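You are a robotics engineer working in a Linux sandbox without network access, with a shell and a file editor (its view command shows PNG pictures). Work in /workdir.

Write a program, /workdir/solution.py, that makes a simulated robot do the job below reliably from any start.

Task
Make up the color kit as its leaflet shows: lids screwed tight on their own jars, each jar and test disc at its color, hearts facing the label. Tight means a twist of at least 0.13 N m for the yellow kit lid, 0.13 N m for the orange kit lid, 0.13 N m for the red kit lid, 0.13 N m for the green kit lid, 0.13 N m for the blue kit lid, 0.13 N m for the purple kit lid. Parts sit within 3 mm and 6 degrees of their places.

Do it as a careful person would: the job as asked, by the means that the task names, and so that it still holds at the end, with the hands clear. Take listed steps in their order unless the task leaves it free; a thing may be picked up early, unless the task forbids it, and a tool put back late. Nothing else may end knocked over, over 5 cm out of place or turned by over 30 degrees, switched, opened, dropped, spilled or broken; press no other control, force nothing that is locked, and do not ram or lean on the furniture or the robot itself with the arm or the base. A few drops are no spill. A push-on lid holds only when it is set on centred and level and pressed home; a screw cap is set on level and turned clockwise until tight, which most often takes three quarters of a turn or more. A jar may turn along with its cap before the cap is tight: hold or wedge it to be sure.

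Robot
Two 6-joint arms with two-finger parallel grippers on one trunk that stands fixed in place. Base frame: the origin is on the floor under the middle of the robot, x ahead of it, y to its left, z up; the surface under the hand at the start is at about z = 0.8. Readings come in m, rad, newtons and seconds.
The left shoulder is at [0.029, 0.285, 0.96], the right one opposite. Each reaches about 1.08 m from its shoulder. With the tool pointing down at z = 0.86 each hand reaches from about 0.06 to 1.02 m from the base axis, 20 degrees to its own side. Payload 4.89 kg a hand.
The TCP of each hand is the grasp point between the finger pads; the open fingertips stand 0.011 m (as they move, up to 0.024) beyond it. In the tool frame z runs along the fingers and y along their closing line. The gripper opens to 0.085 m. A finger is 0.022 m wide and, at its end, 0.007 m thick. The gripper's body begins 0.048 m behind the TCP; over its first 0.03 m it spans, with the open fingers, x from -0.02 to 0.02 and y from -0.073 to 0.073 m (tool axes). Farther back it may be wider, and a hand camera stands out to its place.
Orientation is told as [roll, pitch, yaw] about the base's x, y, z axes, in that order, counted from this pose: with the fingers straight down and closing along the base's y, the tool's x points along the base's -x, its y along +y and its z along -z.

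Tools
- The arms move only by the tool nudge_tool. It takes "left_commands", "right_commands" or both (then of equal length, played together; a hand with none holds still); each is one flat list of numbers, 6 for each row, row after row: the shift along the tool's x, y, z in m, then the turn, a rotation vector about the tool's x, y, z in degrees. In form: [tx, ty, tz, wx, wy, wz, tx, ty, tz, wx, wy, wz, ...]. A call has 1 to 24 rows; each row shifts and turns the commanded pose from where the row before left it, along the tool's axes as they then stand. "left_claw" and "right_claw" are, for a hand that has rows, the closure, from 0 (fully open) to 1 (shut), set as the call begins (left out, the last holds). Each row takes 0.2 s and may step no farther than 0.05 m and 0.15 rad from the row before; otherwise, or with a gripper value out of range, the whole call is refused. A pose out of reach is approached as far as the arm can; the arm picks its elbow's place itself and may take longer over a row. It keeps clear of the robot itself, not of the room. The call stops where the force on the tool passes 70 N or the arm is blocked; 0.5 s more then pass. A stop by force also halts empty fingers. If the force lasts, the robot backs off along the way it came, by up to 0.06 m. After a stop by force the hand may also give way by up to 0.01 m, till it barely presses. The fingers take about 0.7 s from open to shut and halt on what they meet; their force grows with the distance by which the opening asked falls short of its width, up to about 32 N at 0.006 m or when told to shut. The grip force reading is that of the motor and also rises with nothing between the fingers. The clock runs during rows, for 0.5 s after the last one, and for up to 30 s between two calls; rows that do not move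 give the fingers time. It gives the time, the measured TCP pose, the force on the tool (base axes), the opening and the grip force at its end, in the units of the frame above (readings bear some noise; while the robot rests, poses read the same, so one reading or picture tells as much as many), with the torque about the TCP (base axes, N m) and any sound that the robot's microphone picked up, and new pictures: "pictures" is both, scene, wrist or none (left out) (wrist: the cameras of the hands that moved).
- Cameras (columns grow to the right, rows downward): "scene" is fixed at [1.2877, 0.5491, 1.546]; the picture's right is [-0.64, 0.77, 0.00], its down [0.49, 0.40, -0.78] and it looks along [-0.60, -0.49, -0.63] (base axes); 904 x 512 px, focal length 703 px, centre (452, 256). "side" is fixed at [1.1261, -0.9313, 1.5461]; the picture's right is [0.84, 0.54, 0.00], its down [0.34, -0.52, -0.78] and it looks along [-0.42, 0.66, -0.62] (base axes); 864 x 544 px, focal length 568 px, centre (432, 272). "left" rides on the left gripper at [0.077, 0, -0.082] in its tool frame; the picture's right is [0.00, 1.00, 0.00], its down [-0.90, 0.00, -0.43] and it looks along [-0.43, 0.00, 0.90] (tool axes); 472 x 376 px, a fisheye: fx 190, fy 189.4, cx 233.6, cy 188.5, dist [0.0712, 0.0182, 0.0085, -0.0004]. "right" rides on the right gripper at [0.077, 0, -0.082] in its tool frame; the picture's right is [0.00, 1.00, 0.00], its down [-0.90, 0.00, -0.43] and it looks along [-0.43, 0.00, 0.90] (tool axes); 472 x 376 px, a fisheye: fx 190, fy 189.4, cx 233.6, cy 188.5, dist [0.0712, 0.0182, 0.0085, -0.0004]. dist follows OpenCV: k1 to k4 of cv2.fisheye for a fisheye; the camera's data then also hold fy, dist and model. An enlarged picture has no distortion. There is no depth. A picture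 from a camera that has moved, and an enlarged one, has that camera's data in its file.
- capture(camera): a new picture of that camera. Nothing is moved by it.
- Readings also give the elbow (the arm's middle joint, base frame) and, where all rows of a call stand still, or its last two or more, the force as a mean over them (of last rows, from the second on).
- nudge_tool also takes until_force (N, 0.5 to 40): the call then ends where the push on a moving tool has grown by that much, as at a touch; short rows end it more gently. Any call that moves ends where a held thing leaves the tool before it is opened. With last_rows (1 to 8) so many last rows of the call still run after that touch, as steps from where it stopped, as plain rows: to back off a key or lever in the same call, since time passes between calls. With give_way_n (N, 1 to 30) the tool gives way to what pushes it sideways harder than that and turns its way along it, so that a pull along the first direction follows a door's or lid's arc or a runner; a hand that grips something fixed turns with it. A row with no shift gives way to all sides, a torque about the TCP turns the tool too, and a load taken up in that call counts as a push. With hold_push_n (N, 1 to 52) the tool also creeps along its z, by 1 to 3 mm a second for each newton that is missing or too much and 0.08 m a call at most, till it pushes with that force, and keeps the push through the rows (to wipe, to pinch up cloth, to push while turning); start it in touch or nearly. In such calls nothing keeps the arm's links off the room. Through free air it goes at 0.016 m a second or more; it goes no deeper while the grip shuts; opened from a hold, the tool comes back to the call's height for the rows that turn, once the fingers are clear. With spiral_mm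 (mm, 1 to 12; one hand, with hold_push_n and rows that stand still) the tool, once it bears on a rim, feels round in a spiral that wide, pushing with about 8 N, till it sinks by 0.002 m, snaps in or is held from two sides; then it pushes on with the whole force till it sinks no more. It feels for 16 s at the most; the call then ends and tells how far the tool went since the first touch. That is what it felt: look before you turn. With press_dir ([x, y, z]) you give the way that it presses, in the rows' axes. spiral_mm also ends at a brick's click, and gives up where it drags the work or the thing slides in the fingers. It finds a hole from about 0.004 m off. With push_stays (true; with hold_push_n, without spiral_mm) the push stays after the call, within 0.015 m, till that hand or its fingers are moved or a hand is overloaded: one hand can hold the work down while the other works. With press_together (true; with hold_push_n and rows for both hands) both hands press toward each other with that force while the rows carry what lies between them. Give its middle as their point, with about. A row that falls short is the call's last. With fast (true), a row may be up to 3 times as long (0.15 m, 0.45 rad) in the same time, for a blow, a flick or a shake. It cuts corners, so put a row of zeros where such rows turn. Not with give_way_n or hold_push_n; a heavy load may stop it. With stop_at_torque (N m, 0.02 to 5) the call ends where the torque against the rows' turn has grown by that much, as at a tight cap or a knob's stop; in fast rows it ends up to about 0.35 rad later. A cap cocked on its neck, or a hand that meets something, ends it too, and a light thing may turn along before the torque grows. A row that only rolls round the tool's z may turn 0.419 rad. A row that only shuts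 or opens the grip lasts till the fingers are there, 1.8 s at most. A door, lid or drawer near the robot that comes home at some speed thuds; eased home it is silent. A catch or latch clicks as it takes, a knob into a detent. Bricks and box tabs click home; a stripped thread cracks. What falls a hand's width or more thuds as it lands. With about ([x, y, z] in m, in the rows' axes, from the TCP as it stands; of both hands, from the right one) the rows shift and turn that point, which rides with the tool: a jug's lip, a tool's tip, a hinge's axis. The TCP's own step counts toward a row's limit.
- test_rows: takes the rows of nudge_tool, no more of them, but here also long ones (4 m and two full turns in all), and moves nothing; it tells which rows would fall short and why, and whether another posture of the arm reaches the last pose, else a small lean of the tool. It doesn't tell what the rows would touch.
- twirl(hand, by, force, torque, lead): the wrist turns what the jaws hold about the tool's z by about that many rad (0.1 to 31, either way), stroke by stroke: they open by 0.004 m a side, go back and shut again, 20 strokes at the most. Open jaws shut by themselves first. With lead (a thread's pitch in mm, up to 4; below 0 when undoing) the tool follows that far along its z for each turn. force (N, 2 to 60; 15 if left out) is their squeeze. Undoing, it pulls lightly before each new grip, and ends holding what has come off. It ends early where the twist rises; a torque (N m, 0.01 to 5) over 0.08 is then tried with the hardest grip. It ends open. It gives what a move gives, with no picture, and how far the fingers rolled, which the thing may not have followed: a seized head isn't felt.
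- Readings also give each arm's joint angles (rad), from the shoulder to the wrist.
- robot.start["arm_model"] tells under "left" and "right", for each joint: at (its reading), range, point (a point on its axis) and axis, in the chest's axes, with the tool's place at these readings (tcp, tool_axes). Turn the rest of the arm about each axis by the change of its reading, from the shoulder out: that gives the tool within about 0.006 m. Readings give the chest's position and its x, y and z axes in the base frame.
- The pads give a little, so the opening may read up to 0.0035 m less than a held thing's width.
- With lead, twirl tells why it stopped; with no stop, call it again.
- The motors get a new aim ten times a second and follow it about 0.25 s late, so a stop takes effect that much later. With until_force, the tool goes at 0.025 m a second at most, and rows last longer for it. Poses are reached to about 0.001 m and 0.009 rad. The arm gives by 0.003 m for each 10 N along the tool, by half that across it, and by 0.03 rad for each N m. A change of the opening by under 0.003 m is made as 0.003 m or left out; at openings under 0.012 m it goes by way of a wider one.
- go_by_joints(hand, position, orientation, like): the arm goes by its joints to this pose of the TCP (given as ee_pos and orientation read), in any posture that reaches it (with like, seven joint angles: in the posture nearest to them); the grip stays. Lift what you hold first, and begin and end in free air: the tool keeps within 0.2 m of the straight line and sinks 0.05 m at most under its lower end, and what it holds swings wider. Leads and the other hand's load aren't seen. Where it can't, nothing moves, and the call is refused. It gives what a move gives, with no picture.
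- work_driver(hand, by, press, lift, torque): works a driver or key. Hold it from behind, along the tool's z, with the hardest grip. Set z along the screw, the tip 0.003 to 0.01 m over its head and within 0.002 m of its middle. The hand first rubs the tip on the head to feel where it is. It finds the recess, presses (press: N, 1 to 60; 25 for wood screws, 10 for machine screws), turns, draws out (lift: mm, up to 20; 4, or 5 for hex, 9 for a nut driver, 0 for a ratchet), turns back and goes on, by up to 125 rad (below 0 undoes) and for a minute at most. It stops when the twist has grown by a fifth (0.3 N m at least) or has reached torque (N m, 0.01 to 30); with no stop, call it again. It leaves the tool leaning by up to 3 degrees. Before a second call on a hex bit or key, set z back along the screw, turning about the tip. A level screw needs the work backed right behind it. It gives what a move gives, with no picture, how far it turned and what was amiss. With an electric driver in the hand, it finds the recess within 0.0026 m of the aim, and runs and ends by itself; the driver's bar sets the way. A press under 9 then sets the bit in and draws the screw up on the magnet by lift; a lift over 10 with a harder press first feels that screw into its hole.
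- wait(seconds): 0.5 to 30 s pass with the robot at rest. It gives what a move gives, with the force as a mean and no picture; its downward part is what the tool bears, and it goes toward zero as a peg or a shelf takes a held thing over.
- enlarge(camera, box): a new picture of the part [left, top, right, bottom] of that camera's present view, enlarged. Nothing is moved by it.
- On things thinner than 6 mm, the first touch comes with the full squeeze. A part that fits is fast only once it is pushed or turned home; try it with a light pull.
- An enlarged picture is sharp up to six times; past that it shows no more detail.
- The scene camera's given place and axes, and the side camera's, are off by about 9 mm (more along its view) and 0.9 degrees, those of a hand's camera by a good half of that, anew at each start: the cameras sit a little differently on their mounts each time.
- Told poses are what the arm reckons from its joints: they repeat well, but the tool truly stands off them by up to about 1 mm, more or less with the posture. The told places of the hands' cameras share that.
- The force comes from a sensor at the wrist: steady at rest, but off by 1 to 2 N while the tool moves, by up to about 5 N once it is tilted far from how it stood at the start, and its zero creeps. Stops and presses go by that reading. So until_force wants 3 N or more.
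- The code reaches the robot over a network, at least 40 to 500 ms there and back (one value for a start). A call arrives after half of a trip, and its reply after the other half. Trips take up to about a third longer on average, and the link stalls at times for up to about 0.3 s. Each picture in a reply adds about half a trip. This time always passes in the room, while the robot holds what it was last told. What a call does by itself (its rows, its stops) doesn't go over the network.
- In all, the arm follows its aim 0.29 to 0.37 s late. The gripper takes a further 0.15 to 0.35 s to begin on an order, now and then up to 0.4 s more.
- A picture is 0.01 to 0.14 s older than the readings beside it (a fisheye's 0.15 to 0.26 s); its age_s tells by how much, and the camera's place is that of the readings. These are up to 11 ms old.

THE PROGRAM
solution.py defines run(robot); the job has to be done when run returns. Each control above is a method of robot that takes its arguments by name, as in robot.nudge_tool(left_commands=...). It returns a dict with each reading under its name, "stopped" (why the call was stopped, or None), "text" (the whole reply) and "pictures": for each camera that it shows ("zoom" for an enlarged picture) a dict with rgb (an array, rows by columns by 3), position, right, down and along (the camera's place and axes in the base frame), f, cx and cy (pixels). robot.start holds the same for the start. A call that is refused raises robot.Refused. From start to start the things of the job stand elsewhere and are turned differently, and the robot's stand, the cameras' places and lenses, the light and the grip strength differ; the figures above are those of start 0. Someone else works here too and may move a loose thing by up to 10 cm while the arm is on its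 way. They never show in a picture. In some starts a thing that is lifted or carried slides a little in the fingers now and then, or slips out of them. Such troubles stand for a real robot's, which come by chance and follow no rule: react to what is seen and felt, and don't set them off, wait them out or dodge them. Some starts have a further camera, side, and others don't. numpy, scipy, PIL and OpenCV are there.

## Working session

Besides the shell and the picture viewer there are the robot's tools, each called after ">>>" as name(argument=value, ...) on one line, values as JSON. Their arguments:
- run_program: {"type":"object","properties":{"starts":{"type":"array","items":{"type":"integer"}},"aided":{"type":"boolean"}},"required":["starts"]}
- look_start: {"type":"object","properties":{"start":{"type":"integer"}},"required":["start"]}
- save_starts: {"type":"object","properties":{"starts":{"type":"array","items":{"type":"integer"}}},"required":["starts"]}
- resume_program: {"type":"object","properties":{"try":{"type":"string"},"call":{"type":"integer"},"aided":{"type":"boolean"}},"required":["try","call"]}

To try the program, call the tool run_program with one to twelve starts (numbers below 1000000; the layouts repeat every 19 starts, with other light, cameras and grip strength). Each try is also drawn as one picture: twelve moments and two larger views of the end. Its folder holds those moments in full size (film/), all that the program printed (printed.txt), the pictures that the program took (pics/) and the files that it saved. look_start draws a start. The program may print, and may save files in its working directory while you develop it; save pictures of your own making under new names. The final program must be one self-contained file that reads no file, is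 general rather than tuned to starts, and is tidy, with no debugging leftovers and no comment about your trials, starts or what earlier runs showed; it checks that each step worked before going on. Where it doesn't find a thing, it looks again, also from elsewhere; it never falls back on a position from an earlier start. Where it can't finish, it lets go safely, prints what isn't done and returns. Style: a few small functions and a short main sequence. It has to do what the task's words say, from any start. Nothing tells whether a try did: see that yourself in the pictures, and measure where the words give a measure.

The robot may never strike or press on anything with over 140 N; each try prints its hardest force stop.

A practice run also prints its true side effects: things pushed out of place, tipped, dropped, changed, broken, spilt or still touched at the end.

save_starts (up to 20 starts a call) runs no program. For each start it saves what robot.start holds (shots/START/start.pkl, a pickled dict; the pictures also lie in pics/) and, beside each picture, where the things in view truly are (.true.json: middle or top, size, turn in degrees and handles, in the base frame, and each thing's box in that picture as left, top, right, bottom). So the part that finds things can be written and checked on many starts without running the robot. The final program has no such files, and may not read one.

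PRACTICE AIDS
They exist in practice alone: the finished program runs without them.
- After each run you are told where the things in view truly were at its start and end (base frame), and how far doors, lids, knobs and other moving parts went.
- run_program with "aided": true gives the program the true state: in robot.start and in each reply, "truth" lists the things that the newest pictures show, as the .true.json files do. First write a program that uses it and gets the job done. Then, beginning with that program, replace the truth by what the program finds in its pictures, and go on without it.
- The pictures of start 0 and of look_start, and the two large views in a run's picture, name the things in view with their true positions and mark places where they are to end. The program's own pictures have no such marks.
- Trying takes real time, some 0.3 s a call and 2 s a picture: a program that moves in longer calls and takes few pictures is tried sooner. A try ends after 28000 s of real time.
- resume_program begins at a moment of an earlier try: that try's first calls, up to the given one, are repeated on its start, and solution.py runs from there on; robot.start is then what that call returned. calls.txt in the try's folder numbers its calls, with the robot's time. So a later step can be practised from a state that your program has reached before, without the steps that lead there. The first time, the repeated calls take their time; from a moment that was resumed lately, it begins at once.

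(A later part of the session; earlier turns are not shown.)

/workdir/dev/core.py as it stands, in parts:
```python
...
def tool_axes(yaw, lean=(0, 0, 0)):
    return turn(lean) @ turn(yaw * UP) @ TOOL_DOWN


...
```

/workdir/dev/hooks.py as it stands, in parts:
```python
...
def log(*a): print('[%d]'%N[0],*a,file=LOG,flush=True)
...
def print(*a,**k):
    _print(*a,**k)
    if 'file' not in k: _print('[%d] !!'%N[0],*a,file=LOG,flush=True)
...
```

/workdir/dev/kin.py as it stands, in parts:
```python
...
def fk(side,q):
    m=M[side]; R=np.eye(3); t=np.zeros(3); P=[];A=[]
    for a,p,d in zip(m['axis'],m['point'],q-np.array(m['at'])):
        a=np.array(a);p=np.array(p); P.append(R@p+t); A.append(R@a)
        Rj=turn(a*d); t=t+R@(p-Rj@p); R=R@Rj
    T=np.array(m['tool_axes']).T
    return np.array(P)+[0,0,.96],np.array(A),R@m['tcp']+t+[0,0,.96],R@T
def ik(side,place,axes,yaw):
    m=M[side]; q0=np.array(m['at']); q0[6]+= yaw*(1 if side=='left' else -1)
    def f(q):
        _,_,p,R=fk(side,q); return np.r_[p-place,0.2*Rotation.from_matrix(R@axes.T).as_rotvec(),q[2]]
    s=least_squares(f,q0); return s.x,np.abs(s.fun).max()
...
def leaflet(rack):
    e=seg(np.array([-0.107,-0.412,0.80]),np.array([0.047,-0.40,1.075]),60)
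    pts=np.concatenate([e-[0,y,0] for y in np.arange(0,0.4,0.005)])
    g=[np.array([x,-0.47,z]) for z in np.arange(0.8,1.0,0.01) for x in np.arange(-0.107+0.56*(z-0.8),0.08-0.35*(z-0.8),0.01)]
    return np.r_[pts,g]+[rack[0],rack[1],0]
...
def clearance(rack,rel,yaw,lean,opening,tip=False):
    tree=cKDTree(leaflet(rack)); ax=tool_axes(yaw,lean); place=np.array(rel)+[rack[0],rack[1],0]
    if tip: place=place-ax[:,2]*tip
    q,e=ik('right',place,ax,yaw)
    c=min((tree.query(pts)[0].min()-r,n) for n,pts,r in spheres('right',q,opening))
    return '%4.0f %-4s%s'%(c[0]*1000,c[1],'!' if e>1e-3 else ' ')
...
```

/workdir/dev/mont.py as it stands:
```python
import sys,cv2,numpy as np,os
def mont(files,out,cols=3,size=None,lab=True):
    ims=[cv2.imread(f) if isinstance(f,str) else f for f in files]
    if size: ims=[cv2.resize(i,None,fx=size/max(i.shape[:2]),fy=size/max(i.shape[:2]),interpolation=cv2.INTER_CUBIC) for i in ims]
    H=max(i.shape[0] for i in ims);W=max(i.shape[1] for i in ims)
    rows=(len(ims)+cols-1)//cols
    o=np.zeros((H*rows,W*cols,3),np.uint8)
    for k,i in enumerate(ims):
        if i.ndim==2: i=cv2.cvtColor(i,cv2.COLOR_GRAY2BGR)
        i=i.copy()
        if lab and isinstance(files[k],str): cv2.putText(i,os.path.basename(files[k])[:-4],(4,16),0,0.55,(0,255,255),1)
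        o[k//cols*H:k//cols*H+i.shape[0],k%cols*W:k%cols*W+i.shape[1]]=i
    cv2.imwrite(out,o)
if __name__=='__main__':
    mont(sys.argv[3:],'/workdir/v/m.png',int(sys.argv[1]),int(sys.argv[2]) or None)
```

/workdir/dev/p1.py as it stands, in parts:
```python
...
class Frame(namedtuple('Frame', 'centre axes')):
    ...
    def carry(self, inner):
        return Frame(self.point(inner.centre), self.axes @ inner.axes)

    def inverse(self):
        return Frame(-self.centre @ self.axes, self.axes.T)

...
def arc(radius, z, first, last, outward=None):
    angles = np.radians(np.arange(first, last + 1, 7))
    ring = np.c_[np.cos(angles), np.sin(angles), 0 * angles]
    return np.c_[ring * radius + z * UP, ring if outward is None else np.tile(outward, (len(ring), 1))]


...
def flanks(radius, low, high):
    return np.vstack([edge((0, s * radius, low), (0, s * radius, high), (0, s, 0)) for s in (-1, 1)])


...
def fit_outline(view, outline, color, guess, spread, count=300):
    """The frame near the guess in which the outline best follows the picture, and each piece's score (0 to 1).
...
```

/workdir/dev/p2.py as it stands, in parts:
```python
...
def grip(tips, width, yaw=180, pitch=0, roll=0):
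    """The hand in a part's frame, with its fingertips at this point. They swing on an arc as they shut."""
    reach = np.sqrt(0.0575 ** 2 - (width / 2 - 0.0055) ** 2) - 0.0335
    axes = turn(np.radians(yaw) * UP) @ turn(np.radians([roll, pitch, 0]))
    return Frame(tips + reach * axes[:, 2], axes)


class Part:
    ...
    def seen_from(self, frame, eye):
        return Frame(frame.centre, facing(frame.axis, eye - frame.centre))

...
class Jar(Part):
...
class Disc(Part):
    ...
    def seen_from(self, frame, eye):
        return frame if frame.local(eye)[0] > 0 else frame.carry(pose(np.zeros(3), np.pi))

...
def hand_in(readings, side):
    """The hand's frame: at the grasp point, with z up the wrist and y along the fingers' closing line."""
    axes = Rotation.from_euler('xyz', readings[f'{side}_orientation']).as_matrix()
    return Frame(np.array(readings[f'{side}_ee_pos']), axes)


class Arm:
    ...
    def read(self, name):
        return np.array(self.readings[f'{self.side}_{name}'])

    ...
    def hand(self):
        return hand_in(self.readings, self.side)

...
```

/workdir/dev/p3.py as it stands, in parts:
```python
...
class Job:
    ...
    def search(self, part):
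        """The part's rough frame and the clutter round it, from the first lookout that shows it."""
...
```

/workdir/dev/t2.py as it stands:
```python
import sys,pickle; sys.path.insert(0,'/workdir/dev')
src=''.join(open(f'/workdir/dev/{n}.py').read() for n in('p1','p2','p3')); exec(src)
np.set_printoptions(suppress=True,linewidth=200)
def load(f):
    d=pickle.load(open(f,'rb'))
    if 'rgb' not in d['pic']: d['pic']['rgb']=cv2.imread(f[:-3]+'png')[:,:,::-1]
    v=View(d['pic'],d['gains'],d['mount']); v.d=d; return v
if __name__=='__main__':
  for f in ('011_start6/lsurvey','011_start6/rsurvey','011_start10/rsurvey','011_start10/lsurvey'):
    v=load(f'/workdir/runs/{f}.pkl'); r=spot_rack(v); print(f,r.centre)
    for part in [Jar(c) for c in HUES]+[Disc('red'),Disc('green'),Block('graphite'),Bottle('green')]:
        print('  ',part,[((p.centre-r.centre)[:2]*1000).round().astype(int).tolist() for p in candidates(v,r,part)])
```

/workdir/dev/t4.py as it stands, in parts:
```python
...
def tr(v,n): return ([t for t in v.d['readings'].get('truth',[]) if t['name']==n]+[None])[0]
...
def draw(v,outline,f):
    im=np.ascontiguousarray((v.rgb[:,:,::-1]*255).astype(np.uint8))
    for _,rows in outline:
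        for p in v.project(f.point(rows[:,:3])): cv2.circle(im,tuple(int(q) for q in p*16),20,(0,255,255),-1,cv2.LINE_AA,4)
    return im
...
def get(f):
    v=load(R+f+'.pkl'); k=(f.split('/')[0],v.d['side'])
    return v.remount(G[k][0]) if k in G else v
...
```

View /workdir/v/m.png

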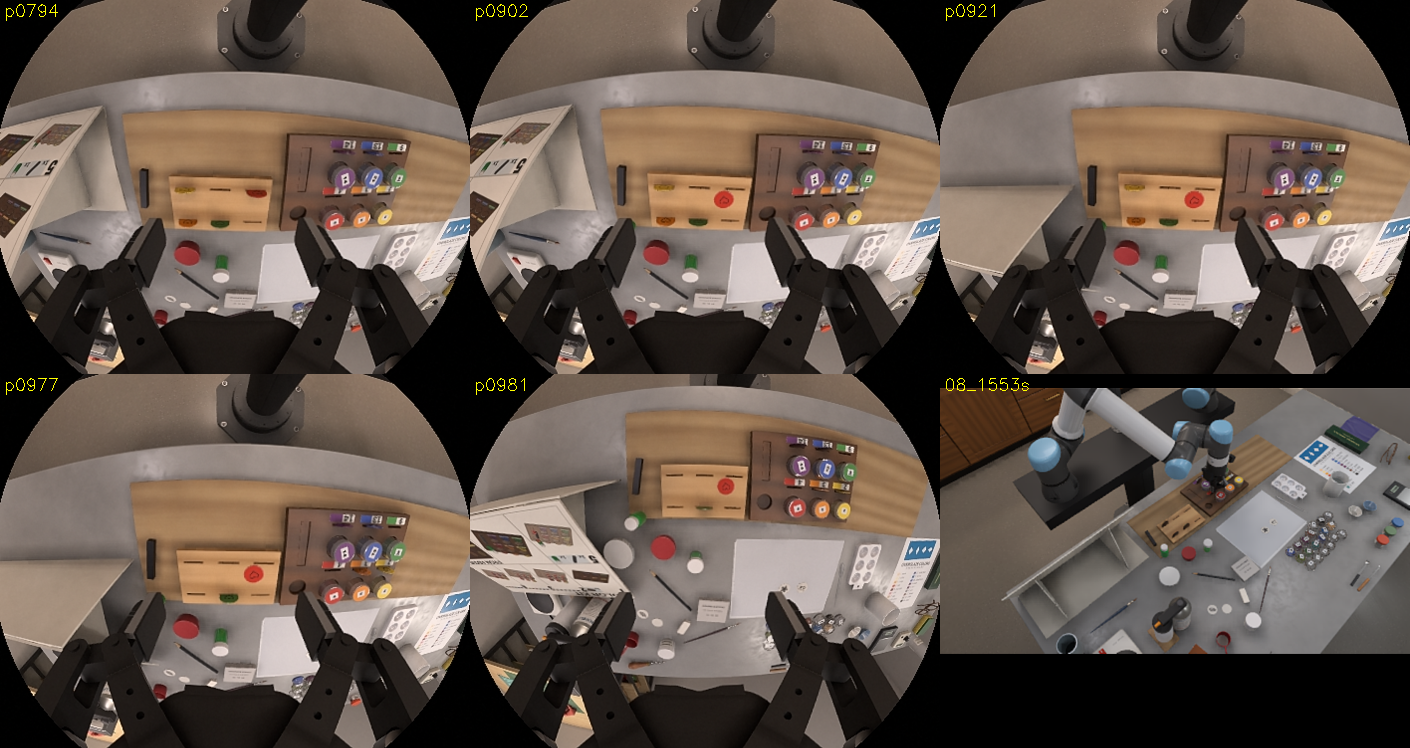

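```bash
cd /workdir/dev; cat > k4.py <<'E'
from kin import *
d=np.radians
for rack,p in (((0.499,0.054),(0.5645,-0.2149,0.8655)),((0.499,0.054),(0.5645,-0.2149,0.853)),((0.631,-0.024),(0.708,-0.307,0.853)),((0.546,0.003),(0.635,-0.26,0.853)),((0.617,-0.05),(0.713,-0.315,0.853))):
    rel=np.array(p)-[*rack,0]; print(rack,rel,clearance(rack,rel,d(-90),np.zeros(3),0.014))
    q,e=ik('right',np.array(p),tool_axes(d(-90),np.zeros(3)),d(-90)); P,A,pp,R=fk('right',q); print((P[3:]-[*rack,0]).round(3).tolist())
import cv2
# draw leaflet model on start pictures
ims=[]
import json
for s in (4,1,5,7):
    S=pickle.load(open(f'/workdir/shots/{s}/start.pkl','rb')); T=json.load(open(f'/workdir/shots/{s}/pics/000_scene.true.json')); T=T if isinstance(T,list) else T['things']
    r=[t for t in T if t['name']=='color kit rack'][0]['centre']
    for cam in('scene','right'):
        c=S['pictures'][cam]; im=np.ascontiguousarray(c['rgb'][:,:,::-1]); L=leaflet(r)[:60]; L=np.r_[L,L[-1]-np.arange(0,0.4,0.01)[:,None]*[0,1,0]]
        seen=(L-c['position'])@np.array([c['right'],c['down'],c['along']]).T
        if 'dist' in c:
            o=np.hypot(seen[:,0],seen[:,1]); a=np.arctan2(o,seen[:,2]); k=a*np.polyval(np.r_[c['dist'][::-1],1],a**2)/o
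        else: k=1/seen[:,2]
        uv=seen[:,:2]*k[:,None]*c['f']+[c['cx'],c['cy']]
        for u in uv: cv2.circle(im,tuple(int(x) for x in u),1,(0,0,255),-1)
        ims.append(cv2.resize(im,None,fx=330/im.shape[0],fy=330/im.shape[0])[:, :420])
ims=[np.pad(i,((0,331-i.shape[0]),(0,420-i.shape[1]),(0,0))) for i in ims]
cv2.imwrite('/workdir/v/m.png',np.vstack([np.hstack(ims[0::2]),np.hstack(ims[1::2])]))
E
python3 k4.py
```

```text
(0.499, 0.054) [ 0.0655 -0.2689  0.8655]   26 w1   
[[-0.31, -0.449, 1.364], [-0.016, -0.408, 1.107], [-0.034, -0.283, 1.107], [0.066, -0.269, 1.008]]
(0.499, 0.054) [ 0.0655 -0.2689  0.853 ]   20 w1   
[[-0.301, -0.448, 1.361], [-0.016, -0.408, 1.095], [-0.034, -0.283, 1.095], [0.066, -0.269, 0.995]]
(0.631, -0.024) [ 0.077 -0.283  0.853]   32 w1   
[[-0.347, -0.396, 1.321], [-0.027, -0.407, 1.095], [-0.023, -0.28, 1.095], [0.077, -0.283, 0.995]]
(0.546, 0.003) [ 0.089 -0.263  0.853]   12 w1   
[[-0.307, -0.408, 1.345], [-0.005, -0.394, 1.095], [-0.011, -0.267, 1.095], [0.089, -0.263, 0.995]]
(0.617, -0.05) [ 0.096 -0.265  0.853]   18 w1   
[[-0.33, -0.373, 1.32], [-0.01, -0.387, 1.095], [-0.004, -0.261, 1.095], [0.096, -0.265, 0.995]]
```

View /workdir/v/m.png

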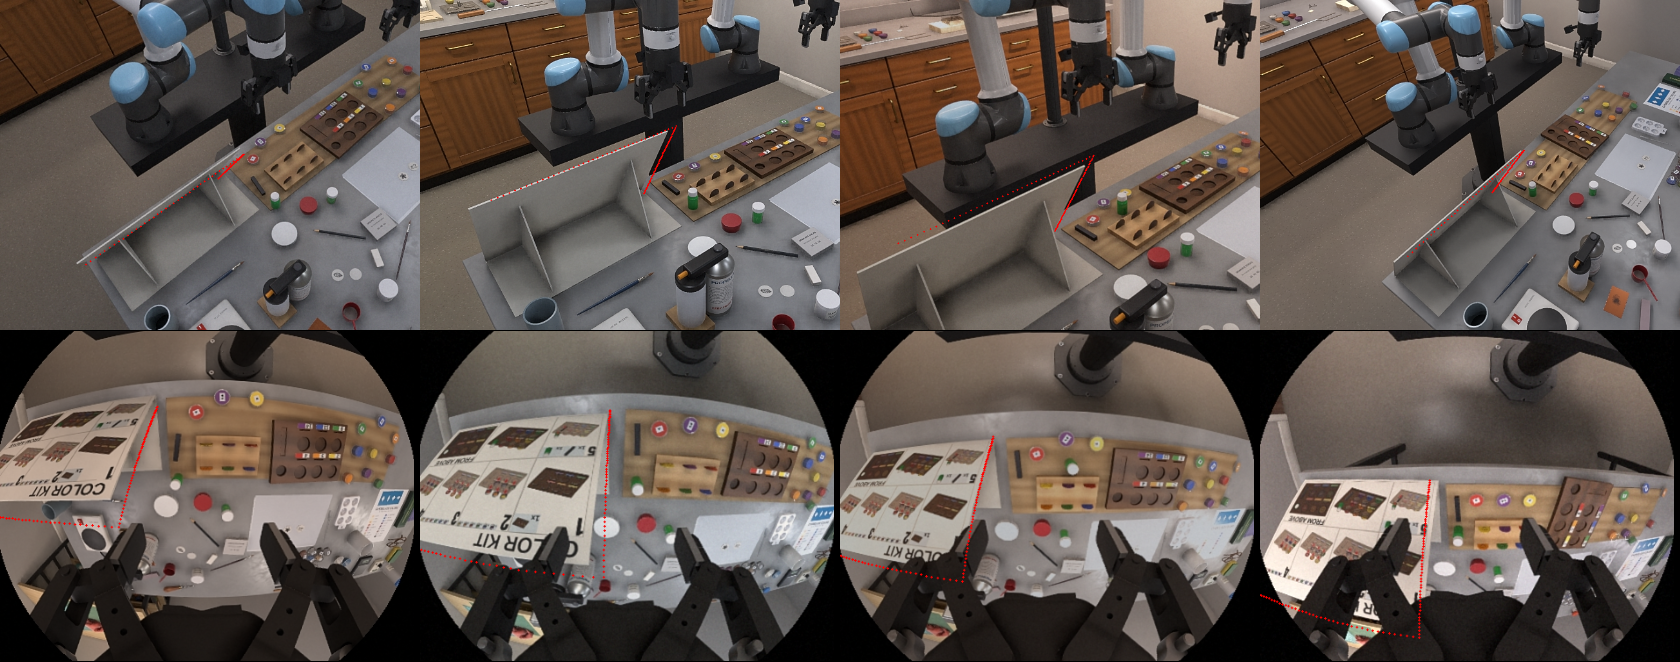

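```bash
cd /workdir; cat > dev/ins.py <<'E'
import re,sys
kind=sys.argv[1]
for r in sys.argv[2:]:
    L=open(f'/workdir/runs/{r}/log.txt').read().split('\n'); part=''; rack=sight=''
    print('--',r)
    for i,l in enumerate(L):
        m=re.match(r'\[(\d+)\] == (\w+ \w+)',l)
        if m: part=m[2]
        if kind not in part: continue
        if re.match(r'\[\d+\]   insert',l):
            j=i
            while ' rack ' not in L[j]: j-=1
            blk=L[j:i+1]; s=[x for x in blk if ' sight ' in x]; t=[x for x in blk if '[4]' in x]; sp=[x for x in blk if '[8, 3]' in x]
            g=lambda x:re.search(r'(\[[-\d., ]+\] y\S+ t\S+)',x)[1].replace(', ',' ')
            txt=l.split(']')[0][1:]+' '+part.split()[0][:3]+' '
            if s: txt+=s[0].split()[2]+' '+g(s[0])+' T'+re.sub(r"[(),']|true|\.0",'',s[0][s[0].index("('true"):]) if 'true' in s[0] else s[0].split()[2]+' '+g(s[0])
            txt+=' | '+g(t[0]) if t else ''
            if sp: txt+=' SP'+str([round(float(v)*1000,1) for v in re.search(r'touch: \[(.*?)\]',sp[0])[1].split(',')]) if 'touch: [' in sp[0] else ' SP?'
            print(txt,l.split()[-1][0])
E
python3 dev/ins.py jar 017_start{1,4,5,7}
```

```text
-- 017_start1
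51 pur 1.3 [615.6 -50.7 860.9] y176.8 t14.5 T [606 -50 867] -94 1 | [589.1 -50.9 860.0] y-1.1 t14.4 SP[1.6, -2.0, -3.7] F
59 pur 1.1 [609.6 -51.9 864.9] y177.4 t18.6 T [606 -51 867] -94 14 | [594.6 -48.8 856.9] y1.3 t18.8 SP[1.0, 2.2, -7.7] T
84 blu 1.4 [606.5 8.3 867.1] y176.2 t0.2 T [606 8 867] 136 0 | [606.0 6.9 850.6] y-2.1 t0.0 T
109 gre 1.5 [608.1 63.4 867.2] y176.4 t0.4 T [607 63 867] 108 1 | [607.4 63.3 850.6] y-2.3 t0.5 T
135 red 2.2 [681.6 -51.4 868.4] y176.4 t0.5 T [681 -52 868] -128 1 | [683.5 -52.4 855.2] y-2.4 t0.7 SP[-0.3, 0.1, -5.2] F
141 red 2.2 [681.0 -50.9 868.6] y176.1 t0.3 T [680 -51 868] -128 1 | [683.0 -51.8 849.9] y-2.1 t0.1 T
186 ora 1.6 [693.4 4.8 861.0] y176.2 t13.9 T [685 5 865] -104 0 | [670.2 5.6 861.6] y-0.8 t14.0 SP[-0.3, -1.9, -3.8] F
192 ora 1.5 [686.8 3.4 864.3] y177.3 t18.2 T [684 4 866] -103 14 | [675.0 5.0 851.0] y-1.3 t18.4 T
218 yel 1.4 [694.3 59.7 862.7] y176.0 t14.2 T [686 60 868] -94 1 | [672.8 62.1 859.4] y-0.7 t14.0 SP[2.0, 1.1, -3.7] F
226 yel 1.3 [688.9 61.1 866.6] y176.7 t18.1 T [685 60 868] -94 14 | [677.4 59.4 854.8] y-4.6 t17.9 SP[1.8, 1.6, -0.6] T
-- 017_start4
49 pur 1.4 [476.4 23.7 867.4] y-175.0 t0.1 T [476 24 867] -87 0 | [476.4 24.8 850.3] y4.3 t0.2 T
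76 blu 1.6 [480.8 80.2 862.0] y-174.5 t10.6 T [474 80 866] -86 0 | [460.3 80.0 860.4] y5.3 t10.4 SP[-2.0, -1.9, -2.5] F
84 blu 1.4 [475.2 79.1 865.3] y-175.6 t15.4 T [472 80 866] -87 12 | [463.7 79.6 856.1] y4.0 t15.2 SP[-1.9, 1.1, -0.8] T
109 gre 1.7 [466.5 136.0 867.3] y-176.1 t0.4 T [466 137 867] -97 1 | [468.1 137.2 850.2] y2.4 t0.6 T
133 red 2.3 [549.4 26.3 868.0] y-176.3 t0.6 T [549 27 867] -141 1 | [549.9 27.1 850.0] y1.8 t0.5 T
158 ora 1.8 [548.2 82.6 867.5] y-176.6 t0.5 T [548 83 867] 171 1 | [547.9 83.9 849.6] y3.0 t0.5 T
184 yel 1.4 [552.7 138.9 861.1] y-176.6 t14.1 T [546 139 865] -88 1 | [534.2 138.7 861.4] y1.7 t13.6 SP[-0.2, 0.4, -5.9] F
192 yel 1.5 [549.3 139.5 861.9] y-175.9 t14.0 T [543 140 865] -87 2 | [532.0 139.5 860.8] y2.2 t13.8 SP[1.2, 0.7, -7.0] F
200 yel 1.5 [547.6 140.6 861.6] y-175.7 t14.8 T [542 141 865] -87 4 | [529.3 139.6 861.1] y2.8 t14.7 SP[3.8, 0.8, -10.1] T
-- 017_start5
49 pur 1.2 [522.3 -23.9 866.6] y-178.3 t0.5 T [522 -24 866] -73 1 | [522.1 -24.8 851.2] y0.3 t0.5 T
74 blu 1.5 [521.1 31.5 867.6] y-178.1 t0.4 T [521 31 867] -98 1 | [522.2 30.3 850.7] y0.6 t0.5 T
101 gre 1.7 [521.5 88.6 867.8] y-177.4 t0.7 T [522 88 867] -150 1 | [521.2 87.4 856.3] y0.6 t0.5 SP[1.5, 1.9, 0.1] T
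125 red 2.3 [599.5 -23.1 867.2] y179.7 t0.4 T [599 -24 866] 146 1 | [600.6 -24.2 850.7] y-0.8 t0.2 T
150 ora 1.8 [601.1 32.5 867.2] y-179.6 t0.4 T [601 32 866] -1 0 | [600.5 31.6 850.7] y0.0 t0.3 T
176 yel 1.8 [611.0 89.2 861.5] y-179.7 t12.8 T [602 89 868] -91 0 | [586.4 88.4 860.0] y0.0 t12.7 SP[0.1, 0.6, -3.0] F
184 yel 1.6 [605.7 87.6 865.0] y-179.5 t17.9 T [601 88 867] -91 13 | [591.9 89.7 856.7] y2.5 t17.9 SP[-0.4, 0.1, -5.7] F
192 yel 1.4 [601.6 88.0 867.6] y-179.1 t17.2 T [600 88 867] -90 14 | [592.9 90.0 850.2] y3.1 t17.3 SP[1.6, -1.2, -0.5] T
-- 017_start7
49 pur 1.9 [590.1 -26.6 867.5] y88.9 t0.3 T [590 -27 867] 176 1 | [591.3 -26.5 849.7] y-94.5 t0.3 T
74 blu 1.8 [645.5 -30.9 867.1] y88.6 t0.5 T [646 -32 866] 176 1 | [646.8 -31.2 850.5] y-93.8 t0.4 T
99 gre 1.6 [702.1 -35.3 868.1] y88.3 t0.3 T [702 -36 868] -160 1 | [702.9 -34.8 849.8] y-94.6 t0.2 T
123 red 2.2 [583.9 -104.8 866.8] y87.8 t1.1 T [584 -105 866] 132 1 | [585.2 -106.1 851.5] y-93.7 t1.0 T
148 ora 1.5 [639.8 -108.7 866.9] y88.2 t0.6 T [640 -110 866] 175 1 | [640.9 -110.8 851.4] y-94.5 t0.6 T
174 yel 1.4 [697.0 -121.0 863.5] y87.9 t12.2 T [696 -116 866] 176 0 | [694.9 -101.8 860.5] y-100.6 t12.4 SP[-1.2, -1.2, -6.0] F
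182 yel 1.1 [693.0 -107.0 868.4] y90.5 t18.2 T [693 -109 867] 178 19 | [694.4 -101.9 854.4] y-92.9 t18.3 SP[1.8, -1.3, -0.1] T
```

```bash
cd /workdir/dev; cat > t13.py <<'E'
from t4 import *
ims=[]
for f,c in (('017_start1/p0047','purple'),('017_start1/p0182','orange'),('017_start4/p0072','blue'),('017_start5/p0172','yellow'),('017_start1/p0055','purple'),('017_start1/p0082','blue'),('017_start4/p0156','orange'),('017_start7/p0170','yellow')):
    import os
    n=int(f[-4:])
    while not os.path.exists(R+f[:-4]+'%04d.pkl'%n): n+=1
    v=get(f[:-4]+'%04d'%n); t=tr(v,c+' kit jar'); p=Jar(c); hand=hand_in(v.d['readings'],v.d['side']); g=p.seen_from(hand.carry(p.grip.inverse()),v.eye.centre); row=[]; im=None
    for sp in (p.spread,np.multiply(p.spread,(1,1,1,.1,.1,1))):
        fr,s=fit_outline(v,p.outline,c,g,sp); row.append('%s t%4.1f s%.2f'%(((fr.centre-t['centre'])*1000).round(1),np.degrees(fr.tilt),s[0]))
        im=draw(v,p.outline,fr); ims.append(im)
    print(f,n,t['tilt'],row)
mont(ims[:12],'/workdir/v/m.png',4,360)
E
python3 t13.py
```

```text
017_start1/p0047 48 1 ['[ 9.6 -0.7 -6.1] t14.5 s0.28', '[ 0.5 -0.2  0.6] t 0.3 s0.27']
017_start1/p0182 183 0 ['[ 8.4 -0.2 -4. ] t13.9 s0.35', '[0.7 0.3 1.1] t 0.2 s0.34']
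017_start4/p0072 73 0 ['[ 6.8  0.2 -4. ] t10.6 s0.35', '[ 0.5 -0.   0.5] t 0.4 s0.32']
017_start5/p0172 173 0 ['[ 9.   0.2 -6.5] t12.8 s0.40', '[-0.2  0.5  0.3] t 0.2 s0.34']
017_start1/p0055 56 14 ['[ 3.6 -0.9 -2.1] t18.6 s0.25', '[-5.2  0.3  3.9] t 2.6 s0.16']
017_start1/p0082 83 0 ['[ 4.7 -1.4 -2.1] t13.0 s0.28', '[0.5 0.3 0.1] t 0.2 s0.31']
017_start4/p0156 157 1 ['[ 5.6 -1.2 -2.5] t13.7 s0.34', '[ 0.2 -0.4  0.5] t 0.5 s0.39']
017_start7/p0170 171 0 ['[ 1.  -5.  -2.5] t12.2 s0.30', '[0.2 1.3 1.5] t 0.3 s0.26']
```

View /workdir/v/m.png

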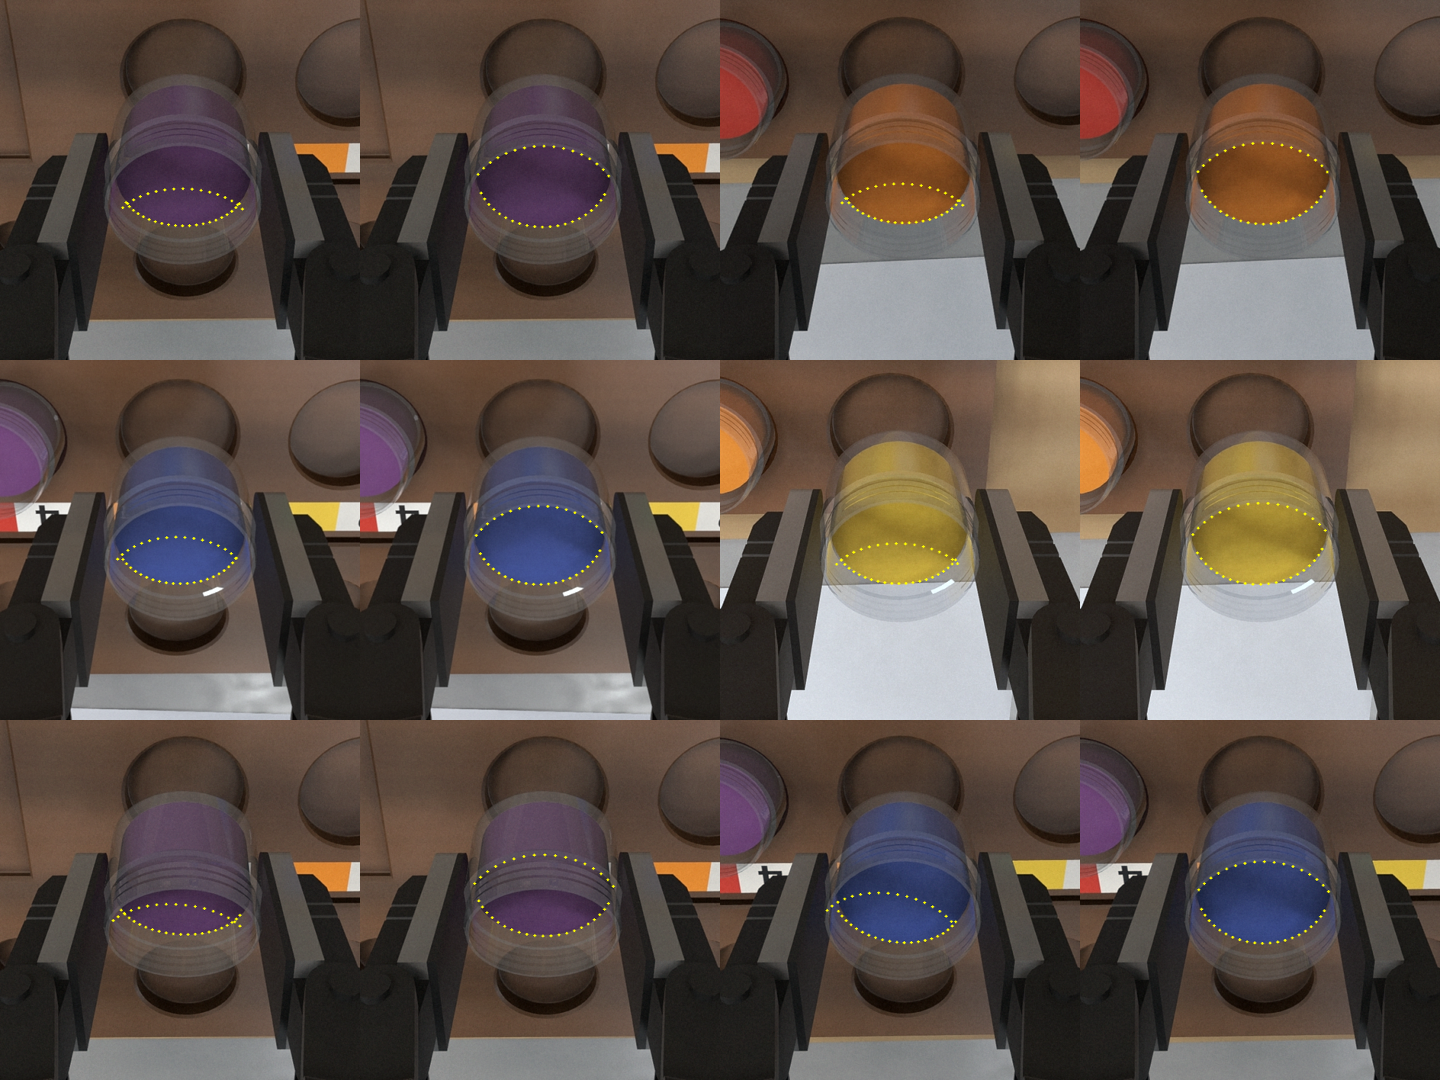

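```bash
cd /workdir/dev; cat >> t4.py <<'E'
def inhand(run,kind):
    """in-hand pictures (file,color) of a kind"""
    import re
    L=open(R+run+'/log.txt').read().split('\n'); part=['','']; out=[]
    for i,l in enumerate(L):
        m=re.match(r'\[(\d+)\] == (\w+) (\w+)',l)
        if m: part=m[2],m[3]
        if part[1]==kind and re.match(r'\[\d+\]   insert',l):
            j=i
            while ' rack ' not in L[j]: j-=1
            s=[x for x in L[j:i] if ' sight ' in x]
            if s: out.append((run+'/p%04d'%int(s[0][1:s[0].index(']')]),part[0]))
    return out
E
cat > t13.py <<'E'
from t4 import *
ims=[]
A=arc(0.0157,0.0022,110,250); C=arc(0.0163,0.014,-56,56); B=np.vstack([flanks(0.0157,-0.010,0.001),arc(0.0157,-0.012,-63,63)]); B2=arc(0.0157,-0.012,-63,63)
E=[[],[],[]]
for f,c in sum([inhand(f'017_start{s}','jar') for s in(1,4,5,7)],[]):
    v=get(f); t=tr(v,c+' kit jar'); p=Jar(c); hand=hand_in(v.d['readings'],v.d['side']); g=p.seen_from(hand.carry(p.grip.inverse()),v.eye.centre); row=[]
    for k,O in enumerate(([(None,A),(None,B)],[(None,A),(None,B2)],[(None,np.vstack([A,C])),(None,B2)])):
        fr,s=fit_outline(v,O,c,g,p.spread); row.append('%s t%4.1f s%.2f'%(' '.join('%4.1f'%x for x in (fr.centre-t['centre'])*1000),np.degrees(fr.tilt),np.mean(s)))
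        E[k].append(np.r_[(fr.centre-t['centre'])@hand.axes*1000,np.degrees(fr.tilt)-t['tilt'],np.mean(s)])
    if t['tilt']>1: print(f[4:],c[:3],'%2d'%t['tilt'],' | '.join(row))
for e in E: print(np.mean(e,0).round(2),np.std(e,0).round(2),np.abs(e).max(0).round(1),np.min(e,0)[-1].round(2))
E
python3 t13.py; cd ..; python3 dev/ins.py lid 017_start{1,4,5,7} | cut -c1-150
```

```text
start1/p0056 pur 14 -1.5 -0.4  2.2 t13.3 s0.18 | -1.2 -0.1  2.0 t13.4 s0.27 | -1.2 -0.0  2.2 t14.1 s0.23
start1/p0191 ora 14 -1.9 -0.2  2.3 t13.4 s0.23 | -1.6 -0.2  1.7 t12.5 s0.47 | -1.8 -0.2  2.3 t13.8 s0.36
start1/p0223 yel 14  8.0 -0.6 -5.2 t21.2 s0.26 | -0.2  0.5  1.8 t12.8 s0.35 | -0.5  0.5  2.5 t14.3 s0.25
start4/p0081 blu 12 -1.1 -1.2  2.8 t10.6 s0.25 | -0.9 -1.1  2.5 t10.3 s0.35 | -1.1 -1.3  3.1 t11.9 s0.23
start4/p0189 yel  2  1.9 -0.8 -0.6 t 4.6 s0.29 | -1.5 -1.1  2.3 t 0.8 s0.23 | -4.7 -0.1  9.0 t14.1 s0.05
start4/p0197 yel  4  1.7 -0.7 -1.0 t 6.9 s0.26 | -1.9 -0.7  2.1 t 3.5 s0.25 | -3.9 -1.4  7.2 t15.0 s0.05
start5/p0181 yel 13 -1.3  0.4  3.2 t12.3 s0.19 | -1.0  0.4  2.7 t11.3 s0.40 | -1.2  0.4  3.1 t12.5 s0.28
start5/p0189 yel 14 -1.6  0.8  3.4 t13.8 s0.19 | -1.3  0.8  2.7 t12.8 s0.39 | -1.6  0.8  3.3 t14.0 s0.27
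start7/p0179 yel 19  1.4 -2.8 -2.8 t22.7 s0.20 | -0.0  2.6  1.9 t17.4 s0.29 | -0.0  2.9  2.4 t18.3 s0.25
[-1.06 -0.06  1.91  0.86  0.24] [2.14 0.58 1.87 1.77 0.05] [8.  1.5 5.1 7.2 0.4] 0.14
[-1.43 -0.03  2.05  0.14  0.33] [0.61 0.52 0.34 1.19 0.09] [2.7 1.1 2.7 3.6 0.5] 0.19
[-1.56 -0.04  2.67  1.09  0.26] [0.95 0.55 1.42 2.9  0.1 ] [ 4.7  1.2  9.  12.1  0.5] 0.05
-- 017_start1
263 pur 1.3 [604.7 -48.4 880.3] y177.4 t0.4 | [603.9 -48.6 868.4] y-1.5 t0.4 SP[-1.8, -1.5, -5.0] T
328 blu 1.2 [608.3 7.2 881.6] y176.1 t0.1 | [606.8 6.9 863.0] y-2.6 t0.3 T
385 gre 1.4 [611.2 62.0 880.2] y175.5 t0.5 | [611.9 61.6 868.7] y-2.1 t0.2 SP[-0.5, 1.6, -5.0] T
449 red 1.6 [688.3 -52.4 881.0] y176.5 t0.9 | [688.0 -52.9 863.2] y-3.2 t0.4 T
517 ora 1.1 [690.9 4.4 881.2] y176.4 t0.1 | [692.9 3.7 867.8] y-2.3 t0.2 SP[-0.5, 1.8, -5.0] T
572 yel 1.0 [697.9 62.0 880.7] y175.6 t0.1 T [698 62 880] -127 0 | [697.1 61.2 863.3] y-2.6 t0.2 T
-- 017_start4
237 pur 1.1 [467.8 23.0 880.4] y-177.2 t0.7 | [466.6 23.7 868.8] y3.2 t0.9 SP[1.4, -1.6, 0.0] T
304 blu 1.3 [468.1 79.0 880.2] y-175.6 t0.1 | [466.6 78.4 868.4] y2.9 t0.3 SP[-6.9, 0.4, -5.0] T
359 gre 1.5 [461.0 133.7 881.6] y-175.4 t0.8 | [459.8 133.8 863.3] y3.5 t0.7 T
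408 gre 1.3 [461.9 131.3 882.0] y-175.7 t0.7 | [461.2 133.4 859.2] y3.2 t0.3 T
472 red 1.5 [547.5 22.1 880.2] y-177.9 t0.4 | [545.9 23.5 864.1] y2.8 t0.3 T
540 ora 1.4 [545.6 79.3 881.6] y-176.2 t0.3 | [545.2 80.4 867.3] y2.6 t0.1 SP[1.8, 1.2, -0.1] T
597 yel 1.1 [546.6 134.2 880.8] y-176.3 t0.4 T [547 135 880] -158 0 | [546.8 136.0 868.1] y2.3 t0.7 SP[-1.7, -3.2, -5.1] T
-- 017_start5
227 pur 1.2 [518.3 -22.1 881.1] y175.5 t0.5 | [517.4 -22.4 863.7] y-2.6 t0.5 T
302 blu 1.3 [520.3 36.6 880.1] y178.9 t0.4 | [521.5 35.0 863.9] y-2.3 t0.3 T
357 gre 1.5 [524.9 90.6 880.7] y178.9 t0.5 | [523.0 89.6 864.2] y-2.2 t0.5 T
406 gre 1.4 [524.0 90.5 882.3] y178.8 t1.2 | [524.7 89.4 859.4] y-1.6 t0.9 T
472 red 1.6 [601.6 -25.2 881.4] y175.7 t0.2 | [598.2 -25.2 867.4] y-2.4 t0.2 SP[-0.8, 1.3, -5.0] T
541 ora 1.4 [603.6 33.7 881.1] y178.6 t0.6 | [604.5 33.3 863.5] y-3.8 t0.5 T
602 yel 1.2 [608.0 88.8 881.3] y178.4 t0.3 T [609 88 881] -31 0 | [608.2 87.6 868.2] y-3.0 t0.4 SP[0.4, 2.5, -5.1] T
-- 017_start7
217 pur 1.3 [588.5 -23.1 880.6] y87.5 t0.3 | [589.7 -21.7 863.2] y-93.6 t0.4 T
291 blu 1.2 [645.1 -25.5 880.0] y88.3 t0.6 | [645.8 -25.1 863.9] y-94.2 t0.3 T
348 gre 1.4 [701.3 -31.4 880.8] y87.5 t0.3 | [702.3 -29.0 863.1] y-94.2 t0.1 T
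416 red 1.5 [585.3 -99.9 881.8] y86.9 t0.4 | [585.4 -100.4 867.7] y-94.0 t0.4 SP[1.6, 2.4, -5.1] T
482 ora 0.8 [642.2 -103.3 880.8] y88.8 t1.2 | [644.8 -103.6 863.4] y-92.2 t1.6 T
533 ora 0.6 [642.8 -102.2 882.0] y87.4 t0.7 | [644.6 -104.3 859.0] y-93.6 t0.8 T
582 ora 0.8 [642.8 -101.6 884.0] y87.6 t0.6 | [643.9 -103.3 857.7] y-93.2 t0.7 T
617 yel 0.6 [698.8 -107.6 881.1] y87.2 t0.4 T [699 -110 880] 153 1 | [699.7 -107.3 863.2] y-94.3 t0.3 T
1205 ora 0.8 [644.6 -98.8 881.5] y86.2 t0.6 | [645.8 -100.2 859.4] y-95.9 t0.8 T
```

```bash
cd /workdir; cat > dev/sc.py <<'E'
import re,sys,collections
for r in sys.argv[1:]:
    L=open(f'/workdir/runs/{r}/log.txt').read().split('\n'); D=collections.defaultdict(list); F=[]
    for i,l in enumerate(L):
        m=re.match(r'\[(\d+)\]   seated (\w+) (\w+) (\w+)',l)
        if m and ' sight ' in L[i-1]:
            s=L[i-1].split(); D[m[3],m[2][0]].append(s[2])
            if m[4]=='False' and len([x for x in F if x[1:3]==(m[2],m[3])])<2: F.append((m[1],m[2],m[3],s[2],s[7]))
    print('--',r)
    for k in('jar','lid','disc','block','bottle'): print(k,' '.join('%s:%s-%s'%(c,min(v),max(v)) for (kk,c),v in D.items() if kk==k))
    print(' '.join('%s:%s%s=%s,%s'%(a,b[0],c[0],d,e) for a,b,c,d,e in F))
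E
python3 dev/sc.py 017_start{1,4,5,7}
```

```text
-- 017_start1
jar p:2.2-2.2 b:2.4-2.4 g:2.2-2.2 r:2.8-2.8 o:0.0-2.9 y:2.9-2.9
lid p:1.6-1.6 b:1.8-1.9 g:1.6-1.7 r:1.8-1.9 o:1.9-1.9 y:1.9-2.0
disc p:1.0-1.1 b:0.5-1.6 g:0.8-1.1 r:1.2-1.2 o:0.9-1.6 y:1.1-1.5
block g:1.2-1.4
bottle g:1.5-1.5
166:oj=0.0,t0.8 692:bd=0.5,t6.1 895:gb=1.5,t5.2 900:gb=1.5,t5.5 1002:gd=0.9,t8.5 1012:od=1.0,t6.5 1027:gd=0.9,t8.9 1120:od=0.9,t6.3 1345:pd=1.0,t6.2
-- 017_start4
jar p:2.4-2.4 b:2.6-2.6 g:2.3-2.3 r:2.9-2.9 o:3.1-3.1 y:2.9-2.9
lid p:1.5-1.7 b:1.8-1.9 g:1.6-1.8 r:1.8-1.9 o:1.9-2.0 y:1.9-2.0
disc p:1.0-1.0 b:1.2-1.4 r:0.0-0.0 o:0.0-1.4 y:1.7-1.8
block g:0.0-0.5
bottle 
386:gl=1.7,t0.6 391:gl=1.7,t0.6 614:yl=2.0,t0.1 840:rd=0.0,t0.0 870:rd=0.0,t13.9 918:od=0.0,t0.1 1001:gb=0.5,t0.0 1020:gb=0.0,t0.8 1119:pd=1.0,t5.7 1139:pd=1.0,t6.0
-- 017_start5
jar p:2.5-2.5 b:2.8-2.8 g:2.4-2.4 r:3.0-3.0 o:3.0-3.0 y:2.8-2.8
lid p:1.6-1.6 b:1.9-2.0 g:1.7-1.8 r:1.9-1.9 o:1.9-1.9 y:1.9-2.0
disc p:0.9-1.1 b:1.3-1.4 g:0.8-0.9 r:0.8-1.0 o:0.7-1.0 y:1.6-1.9
block g:1.0-1.3
bottle g:1.4-1.5
384:gl=1.8,t0.9 389:gl=1.8,t1.1 733:gd=0.9,t6.7 739:gd=0.9,t6.2 928:gb=1.5,t5.6 965:pd=0.9,t7.9 975:rd=0.8,t8.0 980:od=0.7,t10.1 995:gb=1.5,t5.8 999:pd=0.9,t9.3 1172:rd=0.9,t7.5
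-- 017_start7
jar p:2.1-2.1 b:2.6-2.6 g:2.2-2.2 r:2.8-2.8 o:3.0-3.0 y:3.1-3.1
lid p:1.4-1.5 b:1.8-1.8 g:1.5-1.6 r:1.8-1.9 o:1.9-2.0 y:1.9-2.0
disc p:1.1-1.4 b:0.3-1.4 g:0.8-1.0 r:1.1-1.2 o:1.0-1.1 y:0.8-1.2
block g:1.0-1.3
bottle g:1.4-1.5
234:pl=1.5,t0.3 509:ol=2.0,t0.1 514:ol=1.9,t0.0 737:bd=0.3,t0.2 819:gd=1.0,t7.7 825:gd=0.9,t6.8 938:od=1.0,t0.3 944:od=1.0,t0.9 1010:yd=1.0,t0.8 1016:yd=0.9,t1.0 1102:gb=1.5,t5.9
```

```bash
cd /workdir; for p in "4 359 392" "7 482 515"; do set -- $p; awk -F'[][]' -v a=$2 -v b=$3 '$2>=a && $2<=b' runs/017_start$1/log.txt | sed 's/  */ /g' | cut -c1-140; echo; done; awk -F'[][]' '$2>=148 && $2<=167' runs/017_start1/log.txt | sed 's/  */ /g' | cut -c1-140;  awk -F'[][]' '$2>=885 && $2<=896' runs/017_start1/log.txt | sed 's/  */ /g' | cut -c1-160
```

```text
[359] l [4] [459.8, 133.8, 863.3] y3.5 t0.7 F [-0.5, 0.3, 0.6] Tz 0.0 w 0.038 row 16 (): F by as much as was asked; th 
[359] insert True
[360] l [] [459.8, 133.8, 863.3] y3.5 t0.7 F [-0.9, 0.5, 0.1] Tz 0.01 w 0.0468 
[364] rack [489.5, 50.6, 821.0] y2.7 t0.0 ([0.489, 0.051, 0.813], -87.0)
[366] sight 1.6 [459.9, 133.1, 843.4] y-179.3 t0.8 
[366] seated green lid True [0.6 0.2 1. ]
[368] l [4] [460.2, 132.6, 870.6] y140.1 t0.3 F [-0.5, -0.2, 0.3] Tz 0.01 w 0.0239 row 10 (): F by as much as was asked; th 
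[369] l [25] [460.5, 132.3, 869.8] y140.1 t0.3 F [-5.5, 2.4, 24.4] Tz -0.01 w 0.0248 
[370] l [25, 0.2] [461.3, 132.3, 868.2] y176.0 t0.2 F [-0.8, 1.4, 24.2] Tz 0.03 w 0.0212 
[371] l [] [459.4, 132.2, 907.7] y176.0 t0.2 F [-0.9, -0.3, -0.7] Tz -0.02 w 0.0239 row 2 (): the held thing left the tool; 
[371] stroke False
[374] rack [490.0, 50.1, 821.0] y2.7 t0.0 ([0.489, 0.051, 0.813], -87.0)
[376] sight 1.6 [459.8, 132.2, 841.8] y-178.9 t0.2 
[376] seated green lid True [ 1.3 0.6 -0.6]
[378] l [4] [460.5, 132.0, 868.4] y140.5 t0.2 F [-1.3, 0.3, 0.6] Tz 0.01 w 0.0239 row 10 (): F by as much as was asked; th 
[379] l [40] [460.9, 131.9, 868.0] y140.4 t0.6 F [-6.0, 4.2, 40.8] Tz 0.0 w 0.0232 
[380] l [40, 0.2] [462.1, 132.9, 867.7] y-76.3 t1.0 F [-0.3, 1.0, 3.6] Tz -0.02 w 0.0209 row 14 (): the torque grew by the amount 
[381] stroke True
[384] rack [490.5, 49.6, 821.0] y2.6 t0.0 ([0.49, 0.05, 0.813], -87.0)
[386] sight 1.7 [459.0, 131.6, 840.6] y-178.7 t0.6 
[386] seated green lid False None
[386] !! green lid: not on its jar
[387] l [] [416.9, 132.2, 927.4] y0.1 t0.2 F [-0.6, 0.3, 0.3] Tz 0.01 w 0.0527 
[389] rack [490.5, 49.7, 821.0] y2.6 t0.0 ([0.49, 0.05, 0.813], -87.0)
[391] sight 1.7 [459.0, 131.4, 840.4] y-178.4 t0.6 
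[391] seated green lid False None

[482] l [4] [644.8, -103.6, 863.4] y-92.2 t1.6 F [0.2, 0.0, 3.1] Tz 0.02 w 0.0381 row 17 (): F by as much as was asked; th 
[482] insert True
[483] l [] [644.9, -103.6, 863.4] y-92.2 t1.6 F [0.2, -0.4, 2.4] Tz 0.01 w 0.0469 
[487] rack [619.2, -47.8, 821.0] y-94.0 t0.0 ([0.62, -0.048, 0.813], 176.0)
[489] sight 1.9 [641.9, -104.3, 843.5] y-178.3 t0.1 
[489] seated orange lid True [-0.9 1.4 1.1]
[491] l [4] [642.3, -104.4, 871.0] y127.8 t0.3 F [0.0, 0.4, 4.0] Tz 0.03 w 0.0244 row 10 (): F by as much as was asked; th 
[492] l [25] [642.1, -104.9, 869.9] y127.7 t0.3 F [-0.6, 0.5, 17.8] Tz 0.0 w 0.0268 
[493] l [25, 0.2] [641.9, -106.6, 868.8] y163.7 t0.4 F [-3.1, -0.7, 25.3] Tz 0.05 w 0.0211 
[494] l [] [642.1, -104.9, 905.4] y163.6 t0.1 F [0.2, -0.5, 1.7] Tz -0.01 w 0.024 row 2 (): the held thing left the tool; 
[494] stroke False
[497] rack [619.4, -48.0, 821.0] y-94.0 t0.0 ([0.62, -0.049, 0.813], 176.0)
[499] sight 2.0 [641.8, -104.4, 842.0] y-178.7 t0.2 
[499] seated orange lid True [-0.8 1.7 -0.4]
[501] l [4] [641.6, -104.0, 869.3] y128.3 t0.2 F [1.0, -0.4, 3.5] Tz 0.01 w 0.0235 row 10 (): F by as much as was asked; th 
[502] l [40] [642.2, -104.9, 868.6] y128.3 t0.6 F [-6.8, 3.7, 40.8] Tz 0.01 w 0.0185 
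[503] l [40, 0.2] [644.7, -106.4, 868.1] y-89.9 t1.8 F [-0.4, 0.9, 7.4] Tz 0.0 w 0.018 row 14 (): the torque grew by the amount 
[504] stroke True
[507] rack [619.5, -48.5, 821.0] y-93.9 t0.0 ([0.62, -0.049, 0.813], 176.0)
[509] sight 2.0 [641.0, -104.2, 840.4] y-178.8 t0.1 
[509] seated orange lid False None
[509] !! orange lid: not on its jar
[510] l [] [599.0, -103.8, 926.5] y-0.1 t0.2 F [0.7, 0.5, 1.6] Tz 0.0 w 0.0532 
[512] rack [619.6, -48.4, 821.0] y-93.9 t0.0 ([0.62, -0.049, 0.813], 176.0)
[514] sight 1.9 [641.1, -104.3, 840.6] y-178.7 t0.0 
[514] seated orange lid False None

[148] sight 2.8 [682.4, -51.5, 829.0] y179.1 t0.5 ('true', [682.0, -52.0, 828.0], -128.0, 0)
[148] seated red jar True [-0.1 -0.1 1. ]
[148] == orange jar clock 260.7 real 666
[152] sight 2.6 [705.4, 155.0, 819.7] y137.5 t0.6 ('true', [704.0, 155.0, 820.0], -92.0, 0)
[153] sight 0.0 [552.3, 337.1, 821.4] y-56.5 t11.9 ('true', [704.0, 155.0, 820.0], -92.0, 0)
[156] sight 2.4 [704.7, 155.2, 821.1] y179.7 t0.5 ('true', [704.0, 155.0, 820.0], -92.0, 0)
[158] l [4] [704.3, 155.4, 842.9] y0.2 t0.2 F [0.5, -0.3, 0.9] Tz 0.02 w 0.0525 
[159] l [] [704.3, 155.1, 843.1] y0.2 t0.4 F [0.3, 0.5, 0.9] Tz 0.02 w 0.0 
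[160] !! orange jar: not in the fingers
[161] l [] [704.2, 155.4, 882.2] y0.2 t0.3 F [0.5, -0.1, 0.9] Tz 0.0 w 0.0519 
[164] rack [629.7, -21.5, 821.0] y-2.1 t0.0 ([0.629, -0.022, 0.813], -92.0)
[166] sight 0.0 [684.5, 4.5, 827.9] y179.0 t0.8 ('true', [644.0, 157.0, 820.0], -86.0, 0)
[166] seated orange jar False None
[885] sight 0.9 [690.0, -114.3, 879.5] y174.9 t1.8 ('true', [689.0, -115.0, 880.0], -57.0, 2)
[886] r [4] [676.6, -113.9, 856.6] y-5.1 t29.3 F [0.1, -1.4, -0.8] Tz 0.03 w 0.0281 row 16 (): F by as much as was asked; th 
[887] r [8, 3] [678.2, -111.6, 853.8] y-5.3 t29.3 F [-7.0, -2.9, 5.6] Tz 0.08 w 0.0275 ['the right tool went since the first touch: [0.0015, 0.002, -0.0001]']
[888] insert True
[889] r [] [678.7, -111.8, 854.1] y-5.5 t29.3 F [-0.5, -1.6, -0.8] Tz 0.06 w 0.0365 
[893] rack [650.3, -20.8, 821.0] y-5.4 t0.0 ([0.649, -0.021, 0.813], -95.0)
[895] sight 1.5 [690.5, -109.9, 838.5] y-90.3 t5.2 ('true', [689.0, -112.0, 839.0], -58.0, 0)
[895] seated green bottle False None
[895] !! green bottle: not in its place
[896] r [] [689.8, -157.5, 924.6] y90.2 t0.4 F [0.2, -0.9, -0.8] Tz -0.02 w 0.0423 
```

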